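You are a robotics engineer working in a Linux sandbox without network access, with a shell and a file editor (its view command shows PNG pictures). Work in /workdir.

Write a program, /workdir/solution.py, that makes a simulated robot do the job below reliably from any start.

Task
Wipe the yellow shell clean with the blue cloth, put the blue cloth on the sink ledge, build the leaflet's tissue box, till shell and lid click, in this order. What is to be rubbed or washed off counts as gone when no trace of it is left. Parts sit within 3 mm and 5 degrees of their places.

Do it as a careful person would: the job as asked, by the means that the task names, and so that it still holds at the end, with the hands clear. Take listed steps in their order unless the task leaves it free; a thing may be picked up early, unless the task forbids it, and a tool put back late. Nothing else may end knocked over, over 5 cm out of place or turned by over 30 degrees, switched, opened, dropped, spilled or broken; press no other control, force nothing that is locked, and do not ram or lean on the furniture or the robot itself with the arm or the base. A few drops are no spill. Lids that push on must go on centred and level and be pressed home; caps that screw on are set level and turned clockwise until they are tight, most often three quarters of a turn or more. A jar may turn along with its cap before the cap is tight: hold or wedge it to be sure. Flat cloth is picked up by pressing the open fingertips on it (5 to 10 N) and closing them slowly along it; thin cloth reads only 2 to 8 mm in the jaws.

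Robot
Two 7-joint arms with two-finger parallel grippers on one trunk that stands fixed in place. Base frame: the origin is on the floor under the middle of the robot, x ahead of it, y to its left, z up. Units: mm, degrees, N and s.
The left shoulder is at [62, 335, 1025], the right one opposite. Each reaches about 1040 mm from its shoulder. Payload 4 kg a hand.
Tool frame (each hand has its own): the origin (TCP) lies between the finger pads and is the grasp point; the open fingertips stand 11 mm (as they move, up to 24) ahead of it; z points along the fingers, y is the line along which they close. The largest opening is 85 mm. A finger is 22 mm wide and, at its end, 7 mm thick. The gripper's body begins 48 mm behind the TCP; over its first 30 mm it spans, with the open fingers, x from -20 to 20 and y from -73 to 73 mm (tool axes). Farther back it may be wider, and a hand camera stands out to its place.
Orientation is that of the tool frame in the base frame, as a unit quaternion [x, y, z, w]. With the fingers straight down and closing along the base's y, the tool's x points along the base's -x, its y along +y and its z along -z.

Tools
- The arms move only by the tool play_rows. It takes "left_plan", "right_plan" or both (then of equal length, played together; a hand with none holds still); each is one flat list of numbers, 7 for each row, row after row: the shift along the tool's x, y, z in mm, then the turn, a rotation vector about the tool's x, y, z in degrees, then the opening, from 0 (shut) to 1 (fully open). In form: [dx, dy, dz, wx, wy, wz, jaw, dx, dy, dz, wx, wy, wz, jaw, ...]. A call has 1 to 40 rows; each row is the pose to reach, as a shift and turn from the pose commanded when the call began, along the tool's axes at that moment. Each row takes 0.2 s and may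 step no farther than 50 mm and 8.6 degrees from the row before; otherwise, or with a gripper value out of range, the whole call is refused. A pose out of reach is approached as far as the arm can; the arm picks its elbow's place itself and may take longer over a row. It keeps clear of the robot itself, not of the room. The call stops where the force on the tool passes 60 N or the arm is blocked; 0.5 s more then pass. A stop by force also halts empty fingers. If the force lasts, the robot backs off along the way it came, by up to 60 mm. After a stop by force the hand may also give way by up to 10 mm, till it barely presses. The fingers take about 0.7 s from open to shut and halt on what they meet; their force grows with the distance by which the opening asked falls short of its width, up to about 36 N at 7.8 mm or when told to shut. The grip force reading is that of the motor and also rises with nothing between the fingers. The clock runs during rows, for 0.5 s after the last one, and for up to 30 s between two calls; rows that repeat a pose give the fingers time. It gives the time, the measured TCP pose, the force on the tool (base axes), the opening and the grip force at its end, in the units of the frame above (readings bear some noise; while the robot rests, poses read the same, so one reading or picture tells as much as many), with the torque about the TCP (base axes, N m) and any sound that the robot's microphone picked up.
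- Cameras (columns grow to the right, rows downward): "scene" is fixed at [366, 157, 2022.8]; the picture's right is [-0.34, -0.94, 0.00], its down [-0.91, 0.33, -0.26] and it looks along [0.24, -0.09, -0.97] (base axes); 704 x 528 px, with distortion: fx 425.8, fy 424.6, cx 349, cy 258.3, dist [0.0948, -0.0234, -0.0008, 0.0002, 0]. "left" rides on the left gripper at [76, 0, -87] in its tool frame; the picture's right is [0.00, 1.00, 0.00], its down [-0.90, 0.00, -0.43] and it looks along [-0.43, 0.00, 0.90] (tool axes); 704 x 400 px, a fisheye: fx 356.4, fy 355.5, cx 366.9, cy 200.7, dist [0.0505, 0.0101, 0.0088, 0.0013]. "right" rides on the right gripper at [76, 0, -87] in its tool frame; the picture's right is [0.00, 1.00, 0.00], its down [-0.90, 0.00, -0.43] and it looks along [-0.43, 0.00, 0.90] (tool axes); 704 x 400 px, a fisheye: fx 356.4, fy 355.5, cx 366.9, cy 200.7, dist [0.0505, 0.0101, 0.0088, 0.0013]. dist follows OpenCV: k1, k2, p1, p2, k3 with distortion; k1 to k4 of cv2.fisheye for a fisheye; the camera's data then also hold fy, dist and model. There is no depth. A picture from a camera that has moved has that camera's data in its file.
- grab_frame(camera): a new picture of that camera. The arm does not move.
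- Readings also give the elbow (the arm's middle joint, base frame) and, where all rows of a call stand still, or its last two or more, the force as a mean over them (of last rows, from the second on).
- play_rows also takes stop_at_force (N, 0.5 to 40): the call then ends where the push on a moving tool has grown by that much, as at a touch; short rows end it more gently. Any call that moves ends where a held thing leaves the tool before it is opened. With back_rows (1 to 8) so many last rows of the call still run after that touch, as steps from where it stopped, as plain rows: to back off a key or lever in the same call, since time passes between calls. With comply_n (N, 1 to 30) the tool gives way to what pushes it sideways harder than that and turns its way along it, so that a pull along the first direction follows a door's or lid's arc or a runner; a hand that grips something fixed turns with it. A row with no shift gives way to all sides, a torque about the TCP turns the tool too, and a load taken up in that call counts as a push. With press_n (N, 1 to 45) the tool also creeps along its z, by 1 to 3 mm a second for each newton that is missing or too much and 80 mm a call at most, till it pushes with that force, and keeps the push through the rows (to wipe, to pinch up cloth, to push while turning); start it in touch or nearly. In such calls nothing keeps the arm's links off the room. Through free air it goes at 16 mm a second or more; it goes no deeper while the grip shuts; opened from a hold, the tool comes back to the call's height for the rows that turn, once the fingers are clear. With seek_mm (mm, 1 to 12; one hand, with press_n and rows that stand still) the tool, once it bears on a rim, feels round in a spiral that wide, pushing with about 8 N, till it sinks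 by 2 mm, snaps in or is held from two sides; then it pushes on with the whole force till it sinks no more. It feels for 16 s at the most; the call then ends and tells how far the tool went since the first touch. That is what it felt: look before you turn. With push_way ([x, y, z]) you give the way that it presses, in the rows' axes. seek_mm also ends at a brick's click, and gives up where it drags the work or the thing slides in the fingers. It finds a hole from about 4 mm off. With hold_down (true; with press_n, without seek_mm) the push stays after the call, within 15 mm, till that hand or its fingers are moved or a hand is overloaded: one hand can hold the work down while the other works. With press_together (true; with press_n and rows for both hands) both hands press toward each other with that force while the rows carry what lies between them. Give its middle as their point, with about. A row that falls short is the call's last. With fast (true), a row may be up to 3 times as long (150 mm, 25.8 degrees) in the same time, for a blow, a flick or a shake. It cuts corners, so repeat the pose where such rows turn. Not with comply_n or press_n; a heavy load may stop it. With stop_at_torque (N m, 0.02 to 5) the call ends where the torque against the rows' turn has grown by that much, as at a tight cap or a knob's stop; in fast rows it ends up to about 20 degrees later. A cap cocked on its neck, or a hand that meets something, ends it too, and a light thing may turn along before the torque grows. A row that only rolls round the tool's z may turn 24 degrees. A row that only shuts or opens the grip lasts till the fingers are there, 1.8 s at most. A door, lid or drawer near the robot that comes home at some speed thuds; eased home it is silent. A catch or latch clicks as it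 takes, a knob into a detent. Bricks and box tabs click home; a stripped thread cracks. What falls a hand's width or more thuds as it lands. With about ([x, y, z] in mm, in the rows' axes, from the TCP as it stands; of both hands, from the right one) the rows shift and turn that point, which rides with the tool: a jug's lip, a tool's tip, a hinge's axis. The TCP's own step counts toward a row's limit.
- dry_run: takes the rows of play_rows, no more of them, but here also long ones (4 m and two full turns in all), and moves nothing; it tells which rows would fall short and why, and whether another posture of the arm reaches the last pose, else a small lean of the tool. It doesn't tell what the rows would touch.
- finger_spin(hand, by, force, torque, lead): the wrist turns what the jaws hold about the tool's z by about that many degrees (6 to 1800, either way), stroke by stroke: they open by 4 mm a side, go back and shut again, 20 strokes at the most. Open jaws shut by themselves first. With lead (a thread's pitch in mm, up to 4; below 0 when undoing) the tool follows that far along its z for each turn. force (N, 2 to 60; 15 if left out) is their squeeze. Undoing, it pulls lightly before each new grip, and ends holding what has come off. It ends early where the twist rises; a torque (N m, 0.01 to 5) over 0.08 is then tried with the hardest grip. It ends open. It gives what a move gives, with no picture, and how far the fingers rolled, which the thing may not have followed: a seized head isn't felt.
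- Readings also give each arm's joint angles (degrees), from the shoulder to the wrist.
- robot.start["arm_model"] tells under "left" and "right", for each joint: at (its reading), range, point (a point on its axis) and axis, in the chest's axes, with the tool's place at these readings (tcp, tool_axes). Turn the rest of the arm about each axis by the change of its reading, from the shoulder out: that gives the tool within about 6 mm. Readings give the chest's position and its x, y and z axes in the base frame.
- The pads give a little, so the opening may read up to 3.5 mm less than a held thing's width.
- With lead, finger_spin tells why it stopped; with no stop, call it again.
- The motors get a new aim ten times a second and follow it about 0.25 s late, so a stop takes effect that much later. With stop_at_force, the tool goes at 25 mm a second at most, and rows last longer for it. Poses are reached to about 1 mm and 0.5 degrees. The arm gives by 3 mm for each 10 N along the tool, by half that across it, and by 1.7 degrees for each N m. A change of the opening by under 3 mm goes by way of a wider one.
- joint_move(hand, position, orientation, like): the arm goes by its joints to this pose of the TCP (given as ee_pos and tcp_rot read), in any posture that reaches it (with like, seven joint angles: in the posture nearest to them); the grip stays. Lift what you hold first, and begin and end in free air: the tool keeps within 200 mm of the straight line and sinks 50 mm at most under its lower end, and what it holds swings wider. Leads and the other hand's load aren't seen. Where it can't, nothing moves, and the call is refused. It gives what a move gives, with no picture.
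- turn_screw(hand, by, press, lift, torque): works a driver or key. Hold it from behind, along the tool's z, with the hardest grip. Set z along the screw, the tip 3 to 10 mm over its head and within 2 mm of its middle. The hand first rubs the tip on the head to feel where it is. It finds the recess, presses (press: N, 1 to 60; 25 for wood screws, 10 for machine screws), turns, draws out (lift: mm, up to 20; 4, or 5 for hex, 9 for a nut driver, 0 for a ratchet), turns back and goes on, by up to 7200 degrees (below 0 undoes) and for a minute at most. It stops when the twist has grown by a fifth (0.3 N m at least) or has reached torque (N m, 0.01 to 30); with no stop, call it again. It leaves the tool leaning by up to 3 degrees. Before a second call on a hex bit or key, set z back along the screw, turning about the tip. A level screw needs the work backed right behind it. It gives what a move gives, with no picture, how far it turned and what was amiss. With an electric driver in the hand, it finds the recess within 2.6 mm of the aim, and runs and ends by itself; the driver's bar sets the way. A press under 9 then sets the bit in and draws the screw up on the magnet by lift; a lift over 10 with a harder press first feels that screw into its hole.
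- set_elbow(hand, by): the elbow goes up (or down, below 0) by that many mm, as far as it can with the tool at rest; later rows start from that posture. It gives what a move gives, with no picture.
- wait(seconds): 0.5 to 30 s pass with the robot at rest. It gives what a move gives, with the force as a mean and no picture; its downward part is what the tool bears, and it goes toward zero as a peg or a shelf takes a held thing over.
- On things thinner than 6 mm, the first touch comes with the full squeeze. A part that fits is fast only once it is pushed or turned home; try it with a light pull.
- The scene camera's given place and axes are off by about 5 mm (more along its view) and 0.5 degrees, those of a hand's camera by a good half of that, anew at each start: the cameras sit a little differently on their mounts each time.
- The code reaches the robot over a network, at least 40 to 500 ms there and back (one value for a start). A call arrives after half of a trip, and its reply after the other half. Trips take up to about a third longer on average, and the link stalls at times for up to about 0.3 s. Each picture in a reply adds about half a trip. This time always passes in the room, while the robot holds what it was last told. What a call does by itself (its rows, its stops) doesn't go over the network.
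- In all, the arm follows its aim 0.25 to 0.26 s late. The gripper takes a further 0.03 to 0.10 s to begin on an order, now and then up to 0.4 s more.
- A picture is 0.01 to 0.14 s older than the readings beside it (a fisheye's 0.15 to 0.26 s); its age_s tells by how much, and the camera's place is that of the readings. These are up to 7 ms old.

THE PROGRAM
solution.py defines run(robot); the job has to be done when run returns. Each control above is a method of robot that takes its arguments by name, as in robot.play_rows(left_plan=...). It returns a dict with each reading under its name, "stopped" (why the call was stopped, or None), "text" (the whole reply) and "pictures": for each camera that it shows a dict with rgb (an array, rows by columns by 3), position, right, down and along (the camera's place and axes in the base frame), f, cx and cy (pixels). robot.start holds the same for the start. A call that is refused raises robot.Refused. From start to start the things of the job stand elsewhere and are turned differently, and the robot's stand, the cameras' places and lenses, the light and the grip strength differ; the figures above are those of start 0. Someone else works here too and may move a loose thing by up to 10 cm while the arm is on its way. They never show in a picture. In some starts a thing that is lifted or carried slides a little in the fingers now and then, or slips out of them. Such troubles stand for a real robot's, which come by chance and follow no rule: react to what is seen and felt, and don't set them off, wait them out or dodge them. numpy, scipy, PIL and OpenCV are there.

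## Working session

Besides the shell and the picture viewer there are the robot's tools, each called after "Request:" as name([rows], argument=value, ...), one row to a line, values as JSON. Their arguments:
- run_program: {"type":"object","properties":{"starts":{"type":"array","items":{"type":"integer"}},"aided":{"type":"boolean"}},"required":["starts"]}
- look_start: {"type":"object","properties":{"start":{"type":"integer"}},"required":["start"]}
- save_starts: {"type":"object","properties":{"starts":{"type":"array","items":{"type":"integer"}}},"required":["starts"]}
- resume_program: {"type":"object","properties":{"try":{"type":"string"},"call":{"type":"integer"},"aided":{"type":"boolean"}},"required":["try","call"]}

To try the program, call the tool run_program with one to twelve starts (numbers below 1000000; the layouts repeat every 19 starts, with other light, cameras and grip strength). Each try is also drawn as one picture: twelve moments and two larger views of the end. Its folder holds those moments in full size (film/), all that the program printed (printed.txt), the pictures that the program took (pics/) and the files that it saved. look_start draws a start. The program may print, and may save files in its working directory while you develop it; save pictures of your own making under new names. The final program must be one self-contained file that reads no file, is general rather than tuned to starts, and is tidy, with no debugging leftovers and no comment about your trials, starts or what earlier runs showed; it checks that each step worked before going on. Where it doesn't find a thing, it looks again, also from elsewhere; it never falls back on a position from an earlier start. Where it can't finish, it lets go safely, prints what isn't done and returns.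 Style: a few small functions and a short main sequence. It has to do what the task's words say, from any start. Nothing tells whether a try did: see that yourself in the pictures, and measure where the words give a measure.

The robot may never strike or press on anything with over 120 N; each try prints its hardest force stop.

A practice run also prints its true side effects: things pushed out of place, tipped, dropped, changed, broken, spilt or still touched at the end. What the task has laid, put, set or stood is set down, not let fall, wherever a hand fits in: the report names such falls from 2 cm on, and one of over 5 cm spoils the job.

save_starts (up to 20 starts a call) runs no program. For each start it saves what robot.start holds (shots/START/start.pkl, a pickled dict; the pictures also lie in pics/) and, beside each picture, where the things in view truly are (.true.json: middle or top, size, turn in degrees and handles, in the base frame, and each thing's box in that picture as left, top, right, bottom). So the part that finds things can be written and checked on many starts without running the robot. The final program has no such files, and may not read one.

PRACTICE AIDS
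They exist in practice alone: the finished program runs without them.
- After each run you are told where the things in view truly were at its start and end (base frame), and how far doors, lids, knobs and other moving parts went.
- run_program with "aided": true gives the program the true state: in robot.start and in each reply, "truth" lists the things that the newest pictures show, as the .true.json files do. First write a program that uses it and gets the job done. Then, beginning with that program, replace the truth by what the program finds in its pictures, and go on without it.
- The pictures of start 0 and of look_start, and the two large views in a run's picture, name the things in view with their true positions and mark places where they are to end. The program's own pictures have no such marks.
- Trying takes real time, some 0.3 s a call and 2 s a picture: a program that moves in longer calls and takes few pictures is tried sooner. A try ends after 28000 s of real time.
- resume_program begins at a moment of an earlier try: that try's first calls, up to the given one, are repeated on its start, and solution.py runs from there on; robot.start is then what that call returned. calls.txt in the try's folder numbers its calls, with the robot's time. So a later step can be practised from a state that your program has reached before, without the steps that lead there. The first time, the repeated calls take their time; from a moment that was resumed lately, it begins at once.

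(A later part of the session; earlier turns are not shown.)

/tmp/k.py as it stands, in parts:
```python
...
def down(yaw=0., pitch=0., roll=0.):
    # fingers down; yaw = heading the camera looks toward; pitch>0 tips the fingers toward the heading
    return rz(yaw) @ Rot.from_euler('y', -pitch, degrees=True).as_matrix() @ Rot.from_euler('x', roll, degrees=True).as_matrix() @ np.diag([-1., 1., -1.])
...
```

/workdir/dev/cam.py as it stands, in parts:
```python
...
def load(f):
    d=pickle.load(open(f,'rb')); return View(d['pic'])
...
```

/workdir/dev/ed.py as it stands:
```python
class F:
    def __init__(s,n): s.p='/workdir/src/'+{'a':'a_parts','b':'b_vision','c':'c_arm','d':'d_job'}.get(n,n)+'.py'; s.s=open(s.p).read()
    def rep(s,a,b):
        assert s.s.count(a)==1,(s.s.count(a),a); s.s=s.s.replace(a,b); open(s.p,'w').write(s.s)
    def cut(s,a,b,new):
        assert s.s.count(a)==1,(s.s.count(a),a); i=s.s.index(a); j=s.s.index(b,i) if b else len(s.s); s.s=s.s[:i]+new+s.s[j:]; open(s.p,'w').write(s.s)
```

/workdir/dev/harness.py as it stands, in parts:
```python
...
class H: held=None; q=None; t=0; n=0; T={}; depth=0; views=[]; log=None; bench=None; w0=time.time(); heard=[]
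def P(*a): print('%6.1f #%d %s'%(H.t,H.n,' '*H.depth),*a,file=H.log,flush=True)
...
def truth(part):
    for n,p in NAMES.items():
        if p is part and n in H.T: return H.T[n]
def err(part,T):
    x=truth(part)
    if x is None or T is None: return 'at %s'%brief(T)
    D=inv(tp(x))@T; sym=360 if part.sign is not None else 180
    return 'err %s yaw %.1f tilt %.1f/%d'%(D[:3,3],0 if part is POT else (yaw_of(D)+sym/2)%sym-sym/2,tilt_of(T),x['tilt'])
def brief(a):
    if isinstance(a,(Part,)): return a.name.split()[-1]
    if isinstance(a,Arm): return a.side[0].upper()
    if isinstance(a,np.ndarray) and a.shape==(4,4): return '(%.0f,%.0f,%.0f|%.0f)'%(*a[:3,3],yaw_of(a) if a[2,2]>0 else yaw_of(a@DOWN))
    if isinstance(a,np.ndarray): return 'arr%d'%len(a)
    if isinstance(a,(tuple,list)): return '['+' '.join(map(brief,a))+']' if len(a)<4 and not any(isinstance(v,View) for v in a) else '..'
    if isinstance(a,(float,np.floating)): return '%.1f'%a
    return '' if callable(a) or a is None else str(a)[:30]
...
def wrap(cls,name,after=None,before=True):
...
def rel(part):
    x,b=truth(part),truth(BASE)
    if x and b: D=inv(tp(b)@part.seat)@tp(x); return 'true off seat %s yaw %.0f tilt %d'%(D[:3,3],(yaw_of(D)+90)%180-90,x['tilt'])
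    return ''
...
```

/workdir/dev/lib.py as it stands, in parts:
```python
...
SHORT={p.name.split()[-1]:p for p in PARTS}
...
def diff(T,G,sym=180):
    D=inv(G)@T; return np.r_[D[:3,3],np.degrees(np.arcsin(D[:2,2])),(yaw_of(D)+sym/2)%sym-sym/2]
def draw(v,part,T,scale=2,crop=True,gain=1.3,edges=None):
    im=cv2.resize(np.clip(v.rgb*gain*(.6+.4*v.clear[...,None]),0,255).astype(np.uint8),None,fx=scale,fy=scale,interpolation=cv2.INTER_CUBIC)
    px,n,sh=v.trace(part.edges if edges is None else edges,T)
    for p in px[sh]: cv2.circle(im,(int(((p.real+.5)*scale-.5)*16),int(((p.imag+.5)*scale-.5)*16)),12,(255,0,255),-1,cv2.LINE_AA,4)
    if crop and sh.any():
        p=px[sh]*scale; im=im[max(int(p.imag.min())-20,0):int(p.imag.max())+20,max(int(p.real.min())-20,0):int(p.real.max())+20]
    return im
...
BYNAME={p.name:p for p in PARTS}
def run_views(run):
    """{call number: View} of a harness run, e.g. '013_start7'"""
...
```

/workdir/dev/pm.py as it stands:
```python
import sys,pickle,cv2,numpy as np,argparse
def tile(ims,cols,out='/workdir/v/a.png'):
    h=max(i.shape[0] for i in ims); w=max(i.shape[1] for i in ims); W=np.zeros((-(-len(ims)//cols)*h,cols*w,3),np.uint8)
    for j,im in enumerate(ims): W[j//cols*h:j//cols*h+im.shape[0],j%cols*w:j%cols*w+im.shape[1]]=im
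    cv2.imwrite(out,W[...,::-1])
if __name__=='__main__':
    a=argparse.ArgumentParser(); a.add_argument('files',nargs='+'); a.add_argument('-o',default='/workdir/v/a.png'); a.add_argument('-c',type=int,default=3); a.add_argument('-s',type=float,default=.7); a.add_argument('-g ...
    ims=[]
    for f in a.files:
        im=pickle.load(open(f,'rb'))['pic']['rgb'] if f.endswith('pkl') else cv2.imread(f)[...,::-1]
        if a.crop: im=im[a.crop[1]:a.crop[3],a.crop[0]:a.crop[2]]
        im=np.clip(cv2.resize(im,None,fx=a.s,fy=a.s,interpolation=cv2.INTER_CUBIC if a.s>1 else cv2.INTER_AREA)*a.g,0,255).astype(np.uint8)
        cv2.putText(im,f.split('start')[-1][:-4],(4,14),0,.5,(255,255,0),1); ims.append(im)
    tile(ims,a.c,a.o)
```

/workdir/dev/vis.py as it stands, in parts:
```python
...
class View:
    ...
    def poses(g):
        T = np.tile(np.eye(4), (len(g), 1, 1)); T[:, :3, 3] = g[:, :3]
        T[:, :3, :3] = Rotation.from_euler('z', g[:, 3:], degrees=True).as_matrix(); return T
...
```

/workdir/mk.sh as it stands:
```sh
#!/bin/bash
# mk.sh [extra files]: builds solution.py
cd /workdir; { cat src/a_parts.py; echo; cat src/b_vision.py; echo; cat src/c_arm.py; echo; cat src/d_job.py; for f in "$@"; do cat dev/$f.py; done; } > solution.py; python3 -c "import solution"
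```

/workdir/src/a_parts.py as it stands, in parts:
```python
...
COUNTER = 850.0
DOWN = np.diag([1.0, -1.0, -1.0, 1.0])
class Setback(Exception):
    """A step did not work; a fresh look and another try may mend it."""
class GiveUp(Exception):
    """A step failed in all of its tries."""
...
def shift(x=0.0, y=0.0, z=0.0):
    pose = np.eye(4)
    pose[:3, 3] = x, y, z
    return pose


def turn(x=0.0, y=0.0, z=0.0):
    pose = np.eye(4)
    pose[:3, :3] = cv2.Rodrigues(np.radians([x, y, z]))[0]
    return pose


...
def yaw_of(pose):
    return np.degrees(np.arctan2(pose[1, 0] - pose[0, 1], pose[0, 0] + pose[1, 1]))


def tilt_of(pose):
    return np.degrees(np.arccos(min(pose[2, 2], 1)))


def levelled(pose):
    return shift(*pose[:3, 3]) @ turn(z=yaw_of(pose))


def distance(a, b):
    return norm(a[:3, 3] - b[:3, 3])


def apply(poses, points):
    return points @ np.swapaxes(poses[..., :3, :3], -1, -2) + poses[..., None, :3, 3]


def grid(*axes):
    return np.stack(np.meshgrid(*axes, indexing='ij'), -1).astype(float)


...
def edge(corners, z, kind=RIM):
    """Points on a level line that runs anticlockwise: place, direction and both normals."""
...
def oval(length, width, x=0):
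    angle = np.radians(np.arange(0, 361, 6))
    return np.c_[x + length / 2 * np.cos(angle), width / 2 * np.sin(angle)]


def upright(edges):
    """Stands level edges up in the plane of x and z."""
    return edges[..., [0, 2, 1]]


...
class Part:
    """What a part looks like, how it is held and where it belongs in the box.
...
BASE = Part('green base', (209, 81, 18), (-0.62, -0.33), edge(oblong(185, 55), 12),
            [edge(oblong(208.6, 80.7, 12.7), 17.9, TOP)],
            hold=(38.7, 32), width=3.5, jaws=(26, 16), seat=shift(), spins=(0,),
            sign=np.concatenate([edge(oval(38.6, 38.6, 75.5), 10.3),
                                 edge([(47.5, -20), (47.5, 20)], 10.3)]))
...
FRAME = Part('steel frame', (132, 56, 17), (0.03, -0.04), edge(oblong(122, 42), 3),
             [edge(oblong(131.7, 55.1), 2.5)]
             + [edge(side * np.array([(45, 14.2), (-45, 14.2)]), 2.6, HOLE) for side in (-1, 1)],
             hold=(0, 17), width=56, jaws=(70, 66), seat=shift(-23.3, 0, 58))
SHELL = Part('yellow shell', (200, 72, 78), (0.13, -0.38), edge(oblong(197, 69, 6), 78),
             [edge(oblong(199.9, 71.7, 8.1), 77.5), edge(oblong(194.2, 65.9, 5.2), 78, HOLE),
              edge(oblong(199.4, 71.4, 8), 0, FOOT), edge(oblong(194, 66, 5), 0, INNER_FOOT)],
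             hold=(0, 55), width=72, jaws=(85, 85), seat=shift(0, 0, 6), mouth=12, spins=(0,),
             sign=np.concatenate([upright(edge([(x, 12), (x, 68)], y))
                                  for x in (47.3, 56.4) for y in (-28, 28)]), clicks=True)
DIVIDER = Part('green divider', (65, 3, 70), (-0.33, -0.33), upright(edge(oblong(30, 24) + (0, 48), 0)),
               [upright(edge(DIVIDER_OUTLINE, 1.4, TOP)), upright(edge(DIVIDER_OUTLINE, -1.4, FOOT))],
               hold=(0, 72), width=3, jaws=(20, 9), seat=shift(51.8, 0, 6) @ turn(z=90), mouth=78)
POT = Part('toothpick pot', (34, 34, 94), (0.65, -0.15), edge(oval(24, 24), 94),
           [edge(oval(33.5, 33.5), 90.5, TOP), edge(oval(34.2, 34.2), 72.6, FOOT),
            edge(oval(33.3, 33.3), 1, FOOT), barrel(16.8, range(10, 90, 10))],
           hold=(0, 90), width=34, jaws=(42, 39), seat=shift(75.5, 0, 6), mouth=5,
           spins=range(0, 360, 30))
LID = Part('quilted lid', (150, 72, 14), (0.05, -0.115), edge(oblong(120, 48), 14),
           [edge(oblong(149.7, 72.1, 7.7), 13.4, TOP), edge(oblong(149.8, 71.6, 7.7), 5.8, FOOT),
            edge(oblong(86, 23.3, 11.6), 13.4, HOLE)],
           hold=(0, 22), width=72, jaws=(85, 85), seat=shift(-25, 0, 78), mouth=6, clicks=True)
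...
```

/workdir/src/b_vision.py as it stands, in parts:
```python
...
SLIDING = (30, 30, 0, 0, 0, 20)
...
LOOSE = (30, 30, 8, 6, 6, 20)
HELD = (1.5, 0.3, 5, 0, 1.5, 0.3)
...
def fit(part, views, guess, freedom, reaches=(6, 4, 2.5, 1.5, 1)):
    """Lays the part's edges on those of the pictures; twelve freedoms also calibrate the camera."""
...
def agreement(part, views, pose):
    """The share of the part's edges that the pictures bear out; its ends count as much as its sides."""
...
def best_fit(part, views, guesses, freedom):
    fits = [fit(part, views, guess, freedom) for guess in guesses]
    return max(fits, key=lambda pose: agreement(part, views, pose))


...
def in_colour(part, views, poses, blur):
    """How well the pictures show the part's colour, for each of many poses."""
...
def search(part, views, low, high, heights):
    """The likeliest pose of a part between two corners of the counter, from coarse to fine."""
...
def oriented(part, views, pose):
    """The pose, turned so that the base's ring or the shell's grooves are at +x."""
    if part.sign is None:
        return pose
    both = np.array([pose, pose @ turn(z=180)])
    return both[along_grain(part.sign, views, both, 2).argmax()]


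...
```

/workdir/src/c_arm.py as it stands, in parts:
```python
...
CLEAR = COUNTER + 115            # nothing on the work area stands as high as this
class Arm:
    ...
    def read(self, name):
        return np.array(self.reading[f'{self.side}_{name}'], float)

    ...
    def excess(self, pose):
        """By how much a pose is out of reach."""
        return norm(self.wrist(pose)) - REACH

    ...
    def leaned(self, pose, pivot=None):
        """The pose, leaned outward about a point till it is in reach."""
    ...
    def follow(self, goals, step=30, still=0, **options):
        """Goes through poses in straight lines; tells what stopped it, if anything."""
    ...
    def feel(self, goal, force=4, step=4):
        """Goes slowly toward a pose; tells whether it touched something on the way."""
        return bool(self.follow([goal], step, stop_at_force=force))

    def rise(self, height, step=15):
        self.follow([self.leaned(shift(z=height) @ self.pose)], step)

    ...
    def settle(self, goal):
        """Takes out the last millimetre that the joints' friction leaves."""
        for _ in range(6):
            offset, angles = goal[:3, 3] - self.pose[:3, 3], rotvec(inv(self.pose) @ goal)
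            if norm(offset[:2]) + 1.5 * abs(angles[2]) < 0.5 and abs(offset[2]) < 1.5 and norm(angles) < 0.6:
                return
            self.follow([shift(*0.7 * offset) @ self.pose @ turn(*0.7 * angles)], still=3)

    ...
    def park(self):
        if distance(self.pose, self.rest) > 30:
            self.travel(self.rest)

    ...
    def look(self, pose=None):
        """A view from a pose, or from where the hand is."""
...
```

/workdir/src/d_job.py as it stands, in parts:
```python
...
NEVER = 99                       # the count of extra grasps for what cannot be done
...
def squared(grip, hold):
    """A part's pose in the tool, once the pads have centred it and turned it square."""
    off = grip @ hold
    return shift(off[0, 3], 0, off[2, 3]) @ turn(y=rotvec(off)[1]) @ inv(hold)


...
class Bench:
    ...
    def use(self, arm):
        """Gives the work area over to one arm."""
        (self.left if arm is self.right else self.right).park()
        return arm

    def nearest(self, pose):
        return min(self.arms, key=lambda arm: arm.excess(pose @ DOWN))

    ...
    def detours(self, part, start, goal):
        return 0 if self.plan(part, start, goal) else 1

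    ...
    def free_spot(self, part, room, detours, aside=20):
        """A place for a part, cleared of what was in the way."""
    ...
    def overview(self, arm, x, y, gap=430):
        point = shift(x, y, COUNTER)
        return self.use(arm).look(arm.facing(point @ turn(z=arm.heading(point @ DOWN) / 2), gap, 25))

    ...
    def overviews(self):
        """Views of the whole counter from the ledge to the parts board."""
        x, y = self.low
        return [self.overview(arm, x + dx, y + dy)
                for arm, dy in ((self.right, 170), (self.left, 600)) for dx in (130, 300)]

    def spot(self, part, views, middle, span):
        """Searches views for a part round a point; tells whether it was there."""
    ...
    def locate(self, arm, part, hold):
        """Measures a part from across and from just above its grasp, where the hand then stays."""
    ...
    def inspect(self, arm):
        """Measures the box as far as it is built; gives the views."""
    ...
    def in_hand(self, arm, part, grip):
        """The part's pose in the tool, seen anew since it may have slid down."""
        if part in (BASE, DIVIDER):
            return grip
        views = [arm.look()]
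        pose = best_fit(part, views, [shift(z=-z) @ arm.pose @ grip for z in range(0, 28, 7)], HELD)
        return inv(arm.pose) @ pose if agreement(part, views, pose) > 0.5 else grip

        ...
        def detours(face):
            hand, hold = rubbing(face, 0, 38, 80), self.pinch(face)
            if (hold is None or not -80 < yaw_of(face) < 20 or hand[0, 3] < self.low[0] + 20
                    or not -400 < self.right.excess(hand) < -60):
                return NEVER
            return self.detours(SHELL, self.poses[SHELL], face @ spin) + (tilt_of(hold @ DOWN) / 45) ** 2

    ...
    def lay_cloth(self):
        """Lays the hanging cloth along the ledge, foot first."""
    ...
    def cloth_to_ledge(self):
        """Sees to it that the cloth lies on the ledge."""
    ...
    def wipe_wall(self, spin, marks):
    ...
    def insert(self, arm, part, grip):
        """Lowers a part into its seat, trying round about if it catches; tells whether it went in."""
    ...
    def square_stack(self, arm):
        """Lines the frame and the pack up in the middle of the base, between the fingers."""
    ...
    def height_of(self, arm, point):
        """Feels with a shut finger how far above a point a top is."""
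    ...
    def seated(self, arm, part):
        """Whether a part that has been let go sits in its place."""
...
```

View /workdir/v/a.png

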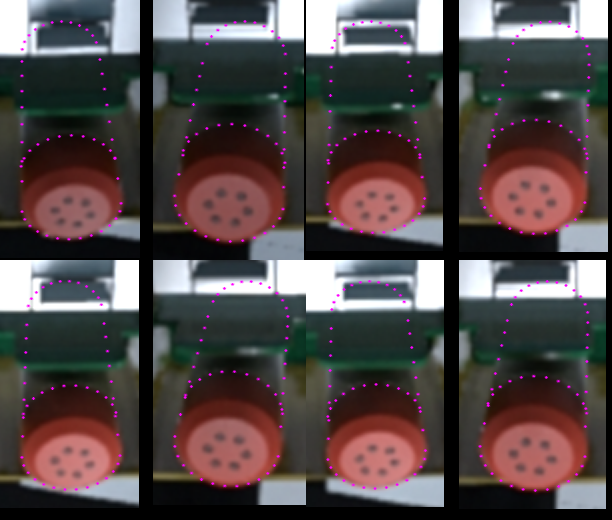

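```bash
cd /workdir && for s in 21 22 24 25 27 28; do grep -h "END" runs/016_start$s/log.txt | sed 's/.*END//; s/true off seat//; s/tilt 0//; s/  */ /g' | tr '\n' ' '; echo; done; grep -h "MOVED\|SLID" runs/016_start21/log.txt | sed 's/  */ /g' | cut -c1-140; cat start0/pics/000_scene.json | head -c 600; ls start0/pics shots | head -30
```

```text
 pack [-2.2 1.2 0. ] yaw 0   frame [-4.1 1.7 0. ] yaw 0   shell [ 0. -0. 0.] yaw 0   divider [0.5 0.1 0. ] yaw 0   pot [-0.1 0.8 0. ] yaw 79   lid [-0.7 0.2 0. ] yaw 0  
 pack [ 0.5 -0.1 0. ] yaw 0   frame [-0.5 0.2 0. ] yaw 0   shell [0. 0. 0.] yaw 0   divider [-0.6 -0.8 0. ] yaw 0   pot [0.2 0.4 0. ] yaw -2   lid [ 0. -0.5 0. ] yaw 0  
 pack [-0.7 0. 0. ] yaw 0   frame [-1.7 0. 0. ] yaw -1   shell [0. 0. 0.] yaw 0   divider [-1. -0.2 0. ] yaw 0   pot [0.5 0. 0. ] yaw 46   lid [0. 0. 0.] yaw 0  
 pack [-1.7 0. 0. ] yaw 0   frame [-1.7 0. 0. ] yaw 0   shell [0. 0. 0.] yaw 0   divider [ 1. -0.2 0. ] yaw 0   pot [0.5 1. 0. ] yaw -62   lid [0. 0. 0.] yaw 1  
 pack [0.5 0.3 0. ] yaw -1   frame [-1.7 -0.1 0. ] yaw 0   shell [ 0. -0. 0.] yaw 0   divider [ 0.5 -0.4 0. ] yaw 0   pot [ 0.9 -0. 0. ] yaw 35   lid [0.2 1.3 0. ] yaw 0  
 pack [0.5 0.5 0. ] yaw 0   frame [-1.4 -0.8 0. ] yaw 0   shell [0. 0. 0.] yaw 0   divider [1.4 0.2 0. ] yaw -0   pot [-1.1 0.9 0. ] yaw 44   lid [-0.6 -0.3 0. ] yaw 0  
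 260.8 #142 ~SLID pack [-0.2 0.6 16.9] tilt 1 tcp (684,48,918|-105) w 56.7
 472.0 #277 ~MOVED frame [544.0, 37.0, 916.0] -> [547.0, 37.0, 916.0] yaw 15.0 15.0 tilt 0 tcp [470. 19. 936.]
 605.2 #365 ~SLID pot [-0.1 -0. 4.2] tilt 1 tcp (448,11,974|15) w 33.7
 683.9 #421 ~MOVED divider [471.0, 17.0, 891.0] -> [470.0, 20.0, 891.0] yaw -165.0 -166.0 tilt 0 tcp [447. 13. 967.]
{"position": [366.0, 157.0, 2022.8], "right": [-0.3395, -0.9406, 0.0], "down": [-0.9085, 0.3279, -0.259], "along": [0.2437, -0.0879, -0.9659], "f": 425.8, "cx": 349.0, "cy": 258.3, "fy": 424.6, "dist": [0.0948, -0.0234, -0.0008, 0.0002, 0], "model": "radial", "age_s": 0.05}shots:
0
1
10
11
12
13
14
15
16
17
18
2
3
4
5
6
7
8
9

start0/pics:
000_left.json
000_left.png
000_right.json
000_right.png
000_scene.json
000_scene.png
```

View /workdir/runs/016_start24/film.png

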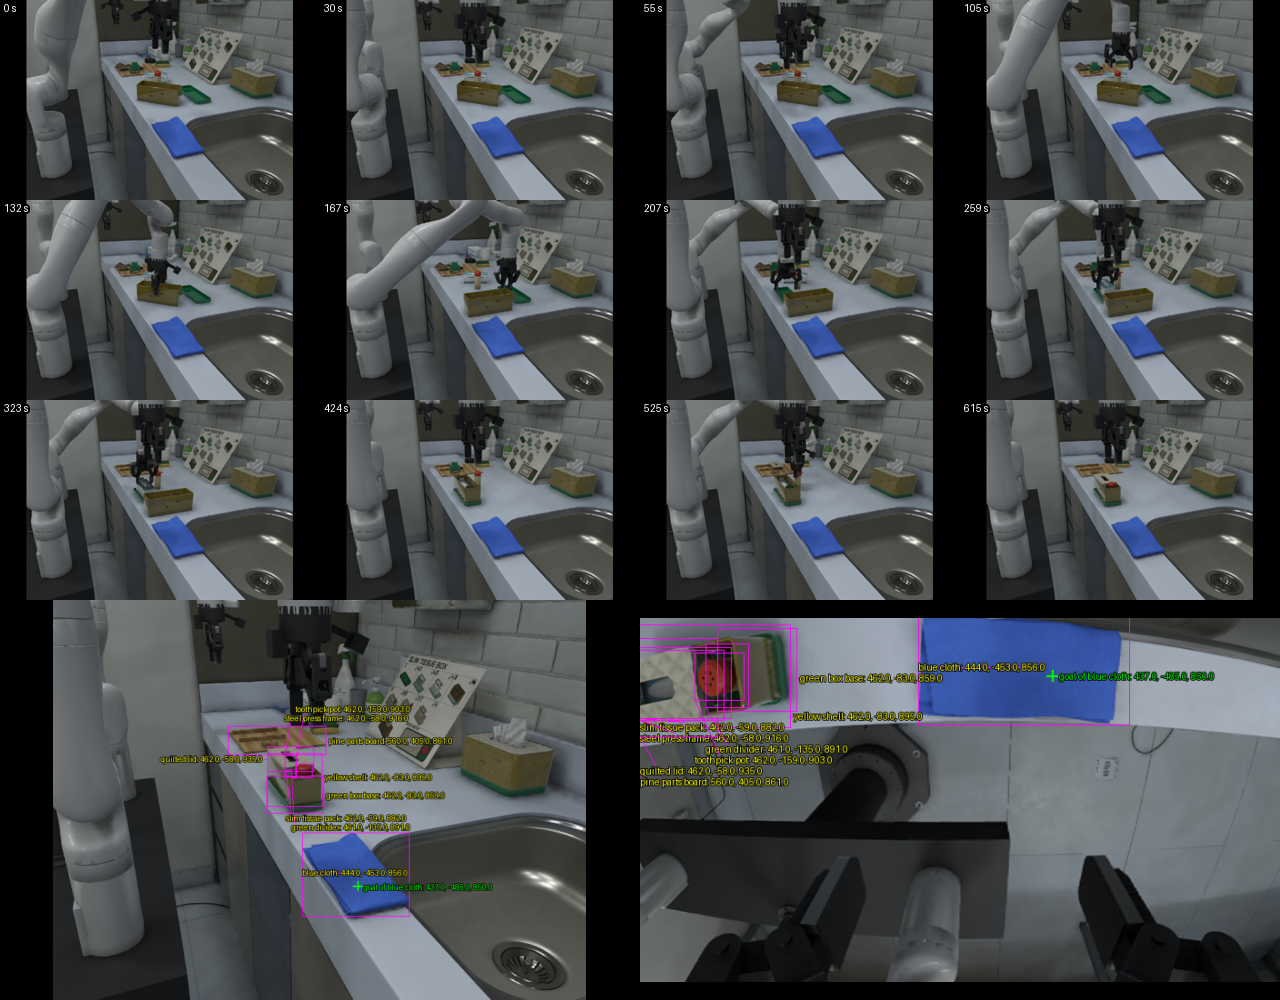

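```bash
cd /workdir/dev && python3 - <<'E'
from ed import F
a=F('a'); d=F('d')
a.rep("jaws=(20, 9)","jaws=(20, 7)")
d.rep("max(seat[2, 3] + 82 - goal[2, 3], 0)","max(seat[2, 3] + 90 - goal[2, 3], 0)")
d.cut("""        pose = fit(part, views, seat, LOOSE)
        off = inv(seat) @ pose""","""    def fit_in""","""        pose = fit(part, views, seat, SLIDING)
        off, askew = inv(seat) @ pose, inv(pose) @ fit(part, views, pose, LOOSE)
        return (agreement(part, views, pose) > 0.45 and norm(off[:2, 3]) < 2.5
                and (part is POT or abs(yaw_of(off)) < 4 and tilt_of(askew) < 4.5 and abs(askew[2, 3]) < 4.5))

""")
import re,glob
for f in sorted(glob.glob('../runs/01[3-6]*/log.txt')):
    g=None
    for l in open(f):
        if '= grasp' in l: g=float(l.split()[0])
        if ('~SLID' in l or 'slipped' in l) and 'start28' not in f:
            print(f[8:-8],'%.1f s after grasp:'%(float(l.split()[0])-g),re.sub(' +',' ',l.split(None,2)[2].strip())[:90])
E
```

```text
014_start9 4.4 s after grasp: !! Setback insert it slipped out of the fingers
014_start9 3.9 s after grasp: !! Setback insert it slipped out of the fingers
014_start9 32.9 s after grasp: !! Setback insert it slipped out of the fingers
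015_start20 5.0 s after grasp: ~SLID shell [0.1 0.8 4.1] tilt 0 tcp (541,27,1031|75) w 71.9
015_start20 3.8 s after grasp: ~SLID pot [ 2.6 55.4 126.3] tilt 2 tcp (616,-244,1062|8) w 0.0
015_start20 3.8 s after grasp: !! Setback insert it slipped out of the fingers
015_start21 4.4 s after grasp: ~SLID pack [-0.4 0.5 13.6] tilt 5 tcp (685,46,1015|-75) w 57.5
015_start23 6.0 s after grasp: ~SLID base [0. 0.3 6. ] tilt 4 tcp (562,-27,1010|-105) w 3.9
015_start23 10.2 s after grasp: ~SLID base [ 0.7 -0.2 -2.7] tilt 0 tcp (560,-26,886|-105) w 3.9
015_start23 12.8 s after grasp: ~SLID pack [ 0.5 -0.1 5.9] tilt 2 tcp (591,-60,904|-105) w 56.9
015_start23 5.6 s after grasp: ~SLID divider [-0.2 0.4 5.4] tilt 0 tcp (611,13,1046|-15) w 2.8
015_start29 6.4 s after grasp: ~SLID shell [ 0.2 -0.8 2.4] tilt 6 tcp (737,-248,1031|15) w 72.1
015_start30 5.8 s after grasp: ~SLID frame [ 6.7 -113.9 126.3] tilt 0 tcp (506,152,993|21) w 0.0
015_start30 5.8 s after grasp: !! Setback insert it slipped out of the fingers
015_start30 1.7 s after grasp: ~SLID divider [-0.9 0.4 17.6] tilt 1 tcp (467,364,960|0) w 2.6
015_start30 4.9 s after grasp: ~SLID pot [ 10. 101.2 155.7] tilt 90 tcp (564,-8,1061|-40) w 0.0
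015_start30 4.9 s after grasp: !! Setback insert it slipped out of the fingers
016_start21 1.6 s after grasp: ~SLID pack [-0.2 0.6 16.9] tilt 1 tcp (684,48,918|-105) w 56.7
016_start21 1.6 s after grasp: ~SLID pot [-0.1 -0. 4.2] tilt 1 tcp (448,11,974|15) w 33.7
016_start25 4.9 s after grasp: ~SLID shell [-0.1 0.6 2.5] tilt 1 tcp (594,34,1030|90) w 72.2
016_start27 7.9 s after grasp: ~SLID shell [0.4 0.6 3.7] tilt 0 tcp (569,-6,1032|52) w 71.8
```

```bash
cd /workdir/dev && cp -r ../src ../src_016 && python3 - <<'E'
from ed import F
a=F('a'); b=F('b'); c=F('c'); d=F('d'); h=F('../dev/harness')
a.rep('''    """A step did not work; a fresh look and another try may mend it."""
''','''    """A step did not work; a fresh look and another try may mend it."""

    def __init__(self, reason, dropped_at=None):
        super().__init__(reason)
        self.dropped_at = dropped_at
''')
a.rep("import copy\n","import contextlib\nimport copy\n")
a.cut("class Part:","DIVIDER_OUTLINE =",'''class Part:
    """What a part looks like, how it is held and where it belongs in the box.

    colour: its chroma at the points of patch.  sign: edges that only its +x end has.
    hold: the TCP on it.  width: what the jaws then read.  jaws: their opening to take and to
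    leave it.  spins: turns that leave it the same.  mouth: how far above its seat it can catch.
    """

    def __init__(self, name, size, colour, patch, edges, hold, width, jaws, seat=None,
                 mouth=0, spins=(0, 180), yaws=range(0, 180, 9), sign=None, clicks=False):
        self.name, self.size, self.colour = name, np.array(size, float), np.array(colour)
        self.patch, self.edges = patch[::max(len(patch) // 12, 1)], np.concatenate(edges)
        self.holds = [shift(hold[0], side * hold[1], hold[2]) @ turn(z=flip) @ DOWN
                      for side in ((1, -1) if hold[1] else (1,)) for flip in (0, 180)]
        self.width, self.jaws, self.seat, self.mouth = width, jaws, seat, mouth
        self.spins, self.yaws, self.sign, self.clicks = spins, yaws, sign, clicks
        self.body = grid(*(np.linspace(-s / 2, s / 2, int(s / 20) + 2) for s in size[:2]),
                         [0, size[2]]).reshape(-1, 3)
        self.room = [(-self.size / 2 - (20, 45, 300), self.size / 2 + (20, 45, 300))]
        self.twin, self.tipping = None, None

    def fallen(self, edges, hold, jaws):
        """Makes the part's twin: the same thing lying on its side, with its top toward +x."""
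        width, depth, height = self.size
        tipping = shift(-height / 2, 0, depth / 2) @ turn(y=90) @ turn(z=90)
        tip = lambda e: e @ tipping[:3, :3].T + np.outer([1, 0, 0, 0], tipping[:3, 3])
        self.twin = Part(self.name, (height, width, depth), self.colour, tip(self.patch),
                         [tip(e) for e in (self.edges, *edges)], hold, width, jaws,
                         spins=(0,), yaws=range(0, 360, 9))
        self.twin.twin, self.twin.tipping = self, tipping
        return self.twin


''')
for x,y in (("hold=(38.7, 32)","hold=(0, 38.7, 32)"),("hold=(0, 38)","hold=(0, 0, 38)"),("hold=(0, 17)","hold=(0, 0, 17)"),("hold=(0, 55)","hold=(0, 0, 55)"),("hold=(0, 72)","hold=(0, 0, 72)"),("hold=(0, 90)","hold=(0, 0, 90)"),("hold=(0, 22)","hold=(0, 0, 22)")): a.rep(x,y)
a.rep("spins=range(0, 360, 30))","spins=range(0, 360, 30), yaws=[0])")
a.rep("edge(oval(24, 24), 94)","edge(oval(24, 24), 87)")
a.rep("PARTS = (","""FALLEN_POT = POT.fallen([], hold=(-12, 0, 27), jaws=(56, 48))
FALLEN_DIVIDER = DIVIDER.fallen([upright(edge([(-32.4, 14), (-32.4, 0), (32.4, 0), (32.4, 14)], 0))],
                                hold=(-7, 0, 16.5), jaws=(76, 74))
PARTS = (""")
b.rep("points = apply(poses, part.patch)","points = apply(poses, part.patch[:, 0])")
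b.rep("""    yaws = [0] if part is POT else np.arange(0, 180, 9)
    rows = grid(*(np.arange(a, b, 10) for a, b in zip(low, high)), heights, yaws).reshape(-1, 4)
    edges, dice = part.edges[::1 if part is POT else""","""    rows = grid(*(np.arange(a, b, 10) for a, b in zip(low, high)), heights, part.yaws).reshape(-1, 4)
    edges, dice = part.edges[::1 if part in (POT, FALLEN_POT) else""")

c.rep("""        self.opening, self.holding, self.clicked = 85, False, False
""","""        self.opening, self.clicked = 85, False
        self.load, self.held = None, None      # what the hand carries, and its pose in the tool
""")
c.cut("        self.clicked |= any(","        return reply['stopped']","""        for sound in re.findall('snap|click|pop', ''.join(re.findall('(?m)^heard.*', reply['text']))):
            self.clicked = sound != 'pop'
        if self.load and (self.read('grip_width') < 1 or 'left the tool' in (reply['stopped'] or '')):
            place = None if self.load is CLOTH else shift(*self.pose[:2, 3], COUNTER)
            self.load = None
            raise Setback('it slipped out of the fingers', place)
""")
a.rep("import copy\n","import copy\nimport re\n")
a.rep("ON_BOARD = (","CLOTH = 'blue cloth'\nON_BOARD = (")
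c.rep("self.opening, self.holding = opening, False","self.opening, self.load = opening, None")

d.rep('''        (self.left if arm is self.right else self.right).park()
        return arm
''','''        self.other(arm).park()
        return arm

    def other(self, arm):
        return self.left if arm is self.right else self.right
''')
d.rep("for p, pose in self.poses.items() if p is not part])","for p, pose in self.poses.items() if p.name != part.name])")
d.rep("others = [p for p in self.poses if p is not part]","others = [p for p in self.poses if p.name != part.name]")
d.rep("def plan(self, part, start, goal):","def plan(self, part, start, goal, arms=None):")
d.rep("for a in self.arms for p in starts","for a in arms or self.arms for p in starts")
d.rep("""    def detours(self, part, start, goal):
        return 0 if self.plan(part, start, goal) else 1""","""    def detours(self, part, start, goal, arms=None):
        return 0 if self.plan(part, start, goal, arms) else 1""")
d.cut("    def spot(self","    def calibrate",'''    def spot(self, shapes, views, middle, span):
        """Searches views round a point for a part in any of its shapes; tells whether it was there."""
        part, found = shapes[0], []
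        heights = {0, 22 if part in (FRAME, LID) else 8} | ({22, 36, part.seat[2, 3]} if self.built else set())
        for shape in shapes:
            pose = search(shape, views, middle - span, middle + span, [COUNTER + h for h in heights])
            found.append((agreement(shape, views, pose), shape, pose))
        share, shape, pose = max(found, key=lambda candidate: candidate[0])
        if share < 0.5:
            return False
        self.poses.pop(part.twin, None)
        self.poses[part] = levelled(pose)
        self.poses[shape] = oriented(shape, views, pose if tilt_of(pose) > 4 else levelled(pose))
        return True

    def spot_anywhere(self, shapes, views):
        return self.spot(shapes, views, self.low + (240, 400), np.array([240, 480]))

    def find(self, part, near):
        """Looks for a part afresh, standing or fallen, near a pose first, then all over."""
        arm, middle = self.nearest(near), near[:2, 3]
        shapes = [part, part.twin] if part.twin else [part]
        for offsets in (((-20, -70), (30, 70)), ((-110, 30), (90, -30))):
            views = [self.overview(arm, *(middle + offset), 340) for offset in offsets]
            if self.spot(shapes, views, middle, 200):
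                return
        if not self.spot_anywhere(shapes, self.overviews()):
            raise GiveUp(f'the {part.name} is not to be seen')

''')
d.rep("self.spot(part, views, near[:2, 3], 170)","self.spot([part], views, near[:2, 3], 170)")
d.rep("else self.spot_anywhere(part, views)):","else self.spot_anywhere([part], views)):")
d.rep("above = shift(y=hold[1, 3], z=part.size[2] + 32) @ shift(*-hold[:3, 3]) @ hold","above = shift(z=part.size[2] + 32 - hold[2, 3]) @ hold")
d.cut("    def in_hand(self","    # ------------------------------------------------------------ wiping",'''    def check_hold(self, arm):
        """Sees anew where the load is in the hand, since it may have slid down."""
        if arm.load not in (BASE, DIVIDER):
            views = [arm.look()]
            guesses = [shift(z=-z) @ arm.pose @ arm.held for z in range(0, 28, 7)]
            pose = best_fit(arm.load, views, guesses, HELD)
            if agreement(arm.load, views, pose) > 0.5:
                arm.held = inv(arm.pose) @ pose

    # ------------------------------------------------------------ handling parts

    def persist(self, part, step, done=lambda: False):
        """Repeats a step after each setback, with the hands clear and the part found again."""
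        for _ in range(8):
            try:
                return step()
            except Setback as setback:
                print(f'{part.name}: {setback}; trying again')
                if setback.dropped_at is not None:
                    self.poses[part] = setback.dropped_at
            self.let_go()
            with contextlib.suppress(Setback):
                if done():
                    return
                self.find(part, self.poses[part])
        raise GiveUp(f'the {part.name} could not be handled')

    def let_go(self):
        """Puts back what the hands still hold, then opens and raises them."""
        for arm in sorted(self.arms, key=lambda arm: bool(arm.load)):
            with contextlib.suppress(Setback):
                if arm.load is CLOTH:
                    self.lay_cloth()
                elif arm.load:
                    self.set_down(arm, self.poses[arm.load])
            if arm.load:
                arm.load = None
                arm.feel(shift(z=COUNTER + 26 - arm.pose[2, 3]) @ arm.pose)
            if arm.opening < 85:
                arm.grip(min(arm.read('grip_width') + 6, 85))
                arm.back_off(max(CLEAR + 25 - arm.pose[2, 3], 40))
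                arm.grip(85)

    def grasp(self, arm, part, pose, hold):
        """Closes the hand on a part from just above it; gives the part's pose in the tool."""
        goal = arm.leaned(pose @ hold)
        arm.grip(part.jaws[0] if not hold[1, 3] else BASE.jaws[0])
        above = goal @ shift(z=(part.size[2] + 32 - hold[2, 3]) / hold[2, 2])
        arm.follow([above], 10)
        arm.settle(above)
        if arm.feel(goal, 6, 6) and distance(arm.pose, goal) > 4:
            raise Setback('the fingers met something')
        arm.settle(goal)
        held = squared(inv(arm.pose) @ pose, hold)
        askew = abs((inv(pose) @ goal)[2, 1])
        if not -2.5 < arm.grip(0) - (BASE.width if hold[1, 3] else part.width) < 2.5 + 40 * askew:
            raise Setback('the grasp missed')
        return held

    def fetch(self, part, goal, arms=None):
        """Picks a part up so that it can go to a goal, by way of another place if need be; gives the arm."""
        if part.twin in self.poses and part.tipping is None:
            return self.hand_over(part, goal)
        for _ in range(4):
            start = self.poses[part]
            plan = self.plan(part, start, goal, arms)
            if plan is None:
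                self.bring(part, self.free_spot(part, part.room, lambda spot: NEVER * (
                    self.detours(part, spot, goal, arms) or self.detours(part, start, spot))))
                continue
            arm, self.poses[part], hold = plan
            if part is not BASE and self.built:
                self.inspect(arm)
            pose = self.locate(arm, part, hold)
            if distance(pose, start) < 25 and abs(yaw_of(inv(plan[1]) @ pose)) < 20:
                arm.held, arm.load = self.grasp(arm, part, pose, hold), part
                arm.rise(28, 7)
                return arm
        raise Setback('it keeps changing its place')

    def hand_over(self, part, goal):
        """One hand lifts a fallen part and holds it out; the other, which is given, takes it by its top."""
        fallen = part.twin
        givers = sorted(self.arms, key=lambda arm: arm.excess(self.poses[fallen] @ DOWN))
        plans = [self.plan(part, goal, goal, [self.other(giver)]) for giver in givers]
        if not any(plans):
            raise GiveUp(f'the place of the {part.name} is out of reach')
        taker, _, hold = plans[0] or plans[1]
        giver = self.other(taker)
        meeting = shift(self.low[0] + 130, 0, CLEAR + 65) @ turn(x=-45 * giver.sign) @ turn(z=-90 * giver.sign)
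        self.fetch(fallen, meeting, [giver])
        giver.travel(meeting @ inv(giver.held), meeting[2, 3])
        self.check_hold(giver)
        pose = max((giver.pose @ giver.held @ fallen.tipping @ turn(z=spin) for spin in part.spins),
                   key=lambda p: distance(p @ hold @ taker.camera.mount, giver.pose @ giver.camera.mount))
        taker.travel(pose @ hold @ shift(z=-80))
        taker.held, taker.load = self.grasp(taker, part, pose, hold), part
        giver.grip(fallen.jaws[0])
        giver.back_off(80)
        giver.grip(85)
        giver.park()
        del self.poses[fallen]
        return taker

    def carry(self, arm, goal):
        """Takes the load to high above a goal."""
        over = shift(z=CLEAR + 12 - goal[2, 3]) @ goal @ inv(arm.held)
        self.use(arm).travel(arm.leaned(over), over[2, 3])
        self.check_hold(arm)

    def set_down(self, arm, goal):
        self.carry(arm, goal)
        arm.travel(arm.leaned(shift(z=35) @ goal @ inv(arm.held)), 0)
        arm.feel(arm.leaned(shift(z=-12) @ goal @ inv(arm.held)))
        self.release(arm, arm.load, goal)

    def release(self, arm, part, pose):
        arm.grip(part.jaws[1])
        self.poses[part] = pose
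        arm.rise(pose[2, 3] + part.size[2] + 40 - arm.pose[2, 3])
        arm.grip(85)

    def bring(self, part, goal):
        self.set_down(self.fetch(part, goal), goal)

''')
c.rep('''    def travel(self''','''    def back_off(self, length):
        self.follow([self.leaned(self.pose @ shift(z=-length))], 15)

    def travel(self''')
d.rep("""            arm.holding = arm.read('grip_width') > 1.5
            if arm.holding:
                return
""","""            if arm.read('grip_width') > 1.5:
                arm.load = CLOTH
                return
""")
d.rep("if self.right.holding:","if self.right.load:")
d.rep("print(f'blue cloth: {setback}","print(f'{CLOTH}: {setback}")
d.rep("""    def wipe_wall(self, spin, marks):
        face""","""    def wipe_wall(self, spin, marks):
        self.cloth_to_ledge()
        face""")
d.rep('''    def insert(self, arm, part, grip):
        """Lowers a part into its seat, trying round about if it catches; tells whether it went in."""
        seat = self.poses[BASE] @ part.seat
        grip = self.carry(arm, part, grip, seat)
        arm.clicked = False
''','''    def insert(self, arm, part):
        """Lowers a part into its seat, trying round about if it catches."""
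        seat = self.poses[BASE] @ part.seat
        self.carry(arm, seat)
''')
d.rep("goal = seat @ shift(x, y) @ inv(grip)","goal = seat @ shift(x, y) @ inv(arm.held)")
d.rep("""                    return True
            arm.rise(max(part.mouth + 6 - gap, 8), 5)
            grip = self.in_hand(arm, part, grip)
        return False
""","""                    return
            arm.rise(max(part.mouth + 6 - gap, 8), 5)
            self.check_hold(arm)
        raise Setback('it would not go in')
""")
d.cut("    def seated(self","def run(robot)",'''    def seated(self, part):
        """Whether a part that has been let go sits in its place."""
        if part.clicks:
            return any(arm.clicked for arm in self.arms)
        if norm((self.poses[BASE] @ part.seat - self.poses[part])[:2, 3]) > 30:
            return False
        arm = min(self.arms, key=lambda arm: distance(arm.pose, self.poses[BASE]))
        views = self.inspect(arm)
        seat = self.poses[BASE] @ part.seat
        if part is DIVIDER:
            return abs(self.height_of(arm, seat @ turn(z=-90) @ shift(5, 0, part.size[2]))) < 3
        pose = fit(part, views, seat, SLIDING)
        off, askew = inv(seat) @ pose, inv(pose) @ fit(part, views, pose, LOOSE)
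        return (agreement(part, views, pose) > 0.55 and norm(off[:2, 3]) < 2.5
                and (part is POT or abs(yaw_of(off)) < 4 and tilt_of(askew) < 4.5 and abs(askew[2, 3]) < 4.5))

    def fit_in(self, part):
        arm = self.fetch(part, self.poses[BASE] @ part.seat)
        self.insert(arm, part)
        if part is FRAME:
            self.square_stack(arm)
        self.release(arm, part, self.poses[BASE] @ part.seat)
        if not self.seated(part):
            raise Setback('it is not in its place')

    def build(self):
        self.persist(BASE, self.place_base)
        self.built.append(BASE)
        for part in PARTS[1:]:
            self.left.clicked = self.right.clicked = False
            self.persist(part, lambda: self.fit_in(part), lambda: self.seated(part))
            self.poses[part] = self.poses[BASE] @ part.seat
            self.built.append(part)


''')
h.rep("p is H.held and A.holding and","A.load and A.load is not CLOTH and A.load.name==p.name and p is H.held and")
h.rep("if isinstance(a,(Part,)): return a.name.split()[-1]","if isinstance(a,(Part,)): return a.name.split()[-1]+'_'*(a.tipping is not None)")
h.rep("""def err(part,T):
""","""def err(part,T):
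    if part.tipping is not None and T is not None and truth(part.twin): x=truth(part.twin); return 'derr %s %s tilt %.1f/%d'%((T@np.r_[0,0,part.size[2]/2,1])[:3]-x['centre'],brief(T),tilt_of(T),x['tilt'])
""")
h.rep("lambda b,r,p,*a:'%s %s %s ag %s'%(brief(p),r,err(p,b.poses.get(p)) if r else '',H.heard[-1])","lambda b,r,s,*a:(lambda p:'%s %s %s ag %s'%(brief(p),r if not b.built else r*1,err(p,b.poses.get(p)) if r else '',[H.heard[-1]]))(s[-1] if s[-1] in b.poses else s[0])")
h.cut("wrap(Bench,'in_hand'","wrap(Bench,'grasp'","wrap(Bench,'check_hold',lambda b,r,arm:'%s ag %s'%(err(arm.load,arm.pose@arm.held),H.heard[-1]),False)\n")
h.rep("lambda b,r,arm,p:'%s ag %s %s'%(r,H.heard[-1],rel(p))","lambda b,r,p:'%s ag %s %s'%(r,H.heard[-1],rel(p))")
h.rep("lambda b,r,arm,p,g:'%s %s'%(r,rel(p))","lambda b,r,arm,p:rel(p) or 'ok'")
h.rep("'move_aside','let_go')","'move_aside','let_go','hand_over')")
h.rep("poses={p.name:T for p,T in H.bench.poses.items()}","poses={p.name+'_'*(p.tipping is not None):T for p,T in H.bench.poses.items()}")
l=F('../dev/lib'); l.rep("BYNAME={p.name:p for p in PARTS}","BYNAME={p.name:p for p in PARTS}; BYNAME.update({p.name+'_':p.twin for p in (POT,DIVIDER)})")
E
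cat > drop.py <<'E'

# ---- drop injector: lets the listed parts fall once, at a random row of their carry
DROP=[DIVIDER,POT]; PARTS=(BASE,SHELL,DIVIDER,POT)
_play=Arm.play; H.rows={}
def play(self,rows,**o):
    p=self.load
    if p in DROP:
        if p not in H.rows: H.rows[p]=int(np.random.default_rng(int(self.robot.start['pictures']['left']['rgb'].sum())+len(p.name)).integers(3,DROP_ROWS)); P('will drop after rows',H.rows[p])
        k=H.rows[p]; H.rows[p]-=len(rows)
        if k<len(rows) and not o:
            DROP.remove(p); rows=np.array(rows,float); k=max(k,0)
            rows=np.vstack([rows]+[rows[-1:]]*8)[:min(k+8,40)]; rows[k:k+4,6]=min((self.read('grip_width')+10)/85,1); P('DROP',brief(p),'from',brief(self.pose))
    return _play(self,rows,**o)
Arm.play=play; DROP_ROWS=24
E
cd .. && ./mk.sh harness nowipe drop && cd dev && python3 - <<'E'
from lib import *
V=run_views('015_start30'); ns=[n for n in V if 343<n<360][:2]; vs=[V[n] for n in ns]; print(ns,vs[0].things['toothpick pot'])
mid=vs[0].poses[POT][:2,3]; ims=[]
for p in (POT,FALLEN_POT):
    t=time.time(); T=search(p,vs,mid-200,mid+200,[850,858,872,886]); print(T[:3,3].round(1),yaw_of(T),tilt_of(T),agreement(p,vs,T),time.time()-t); ims+=[draw(v,p,T,3) for v in vs]
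# frame check on a bare pack
for run in ('016_start22','016_start24','016_start25','016_start27','016_start28'):
    import re
    n=int(re.search(r'#(\d+) += seated',open('../runs/'+run+'/log.txt').read())[1]); V=run_views(run); vs=[V[k] for k in sorted(k for k in V if k<=n)[-2:]]
    seat=vs[-1].truth[BASE]@FRAME.seat; T=fit(FRAME,vs,seat,SLIDING); print(run,diff(T,seat).round(1),'%.2f'%agreement(FRAME,vs,T),in_colour(FRAME,vs,T[None],1))
tile(ims,4)
E
```

```text
[350, 353] {'name': 'toothpick pot', 'centre': [515.0, -96.0, 867.0], 'size': [34.0, 34.0, 94.0], 'yaw': 160.0, 'tilt': 90, 'foot_top_z': [849.0, 886.0]}
[ 506.3 -123.7  836. ] -8.617725193249631 7.811338533590683 0.39927576320567115 1.635117769241333
[513.7 -97.9 853.4] -113.293851629318 3.635460253567938 0.8007417711375665 3.1009812355041504
016_start22 [-2.9 -0.4  0.   0.   0.  -0.1] 0.43 [0.00014464]
016_start24 [ 2.4  0.4  0.   0.   0.  -0.6] 0.59 [0.00000051]
016_start25 [ 1.7 -0.6  0.   0.   0.   0.3] 0.58 [0.00000178]
016_start27 [-0.7 -0.2  0.   0.   0.  -0.7] 0.46 [0.04141067]
016_start28 [ 2.9 -0.1  0.   0.   0.   0.4] 0.50 [0.00000872]
```

View /workdir/v/a.png

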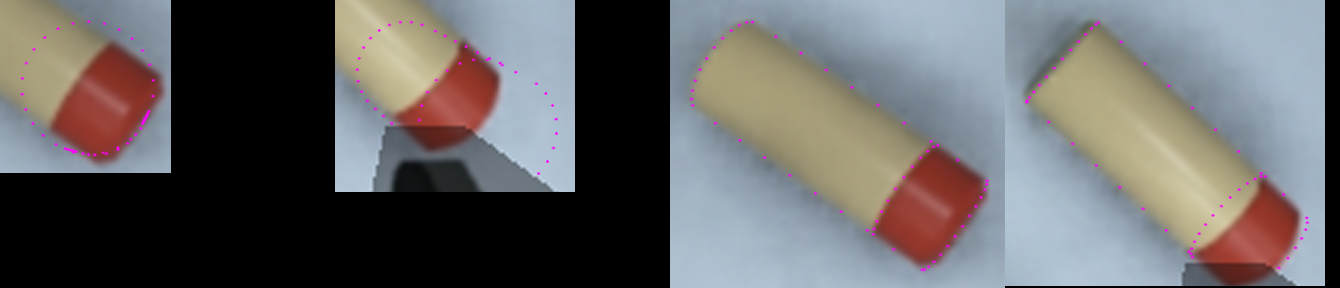

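```bash
cd /workdir/dev && cat > u7.py <<'E'
from lib import *
import re,collections
R=collections.defaultdict(list)
for run in sorted(os.listdir('../runs')):
    if run[:3] not in ('015','016'): continue
    L=open('../runs/'+run+'/log.txt').read().splitlines(); cur=None; V=None
    for l in L:
        m=re.search(r'fit_in (\w+)$',l)
        if m: cur=m[1]
        m=re.search(r'#(\d+) += seated (\w+)',l)
        if m and cur in('pack','frame') or m and cur=='pot' and run[:3]=='016':
            V=V or run_views(run); n=int(m[1]); vs=[V[k] for k in sorted(k for k in V if k<=n)[-2:]]; p=SHORT[cur]
            T=fit(p,vs,vs[-1].truth[BASE]@p.seat,SLIDING); R[cur].append('%.2f/%.2f'%(agreement(p,vs,T),in_colour(p,vs,T[None],2)[0]))
for k in R: print(k,*R[k])
E
python3 u7.py; python3 - <<'E'
from ed import F
d=F('d')
d.rep("return (agreement(part, views, pose) > 0.55 and norm(off[:2, 3]) < 2.5\n","return (agreement(part, views, pose) > 0.5 and in_colour(part, views, pose[None], 2)[0] > 0.12\n                and norm(off[:2, 3]) < 2.5\n")
E
cd .. && ./mk.sh harness nowipe drop
```

```text
pack 0.94/0.88 0.89/0.75 0.96/0.91 0.95/0.89 0.96/0.90 0.95/0.85 0.95/0.89 0.96/0.87 0.96/0.90 0.95/0.85 0.96/0.90 0.92/0.76 0.96/0.91 0.96/0.91 0.92/0.83 0.96/0.88 0.95/0.90
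frame 0.81/0.76 0.83/0.86 0.82/0.87 0.87/0.78 0.90/0.85 0.79/0.82 0.81/0.86 0.76/0.82 0.80/0.81 0.79/0.86 0.81/0.83 0.82/0.85 0.78/0.86 0.76/0.80 0.78/0.79 0.77/0.83 0.79/0.81 0.79/0.79 0.83/0.86 0.80/0.84
pot 0.70/0.82 0.70/0.84 0.63/0.82 0.73/0.84 0.68/0.83 0.70/0.82 0.79/0.87 0.73/0.89 0.73/0.86 0.78/0.85 0.73/0.83
```

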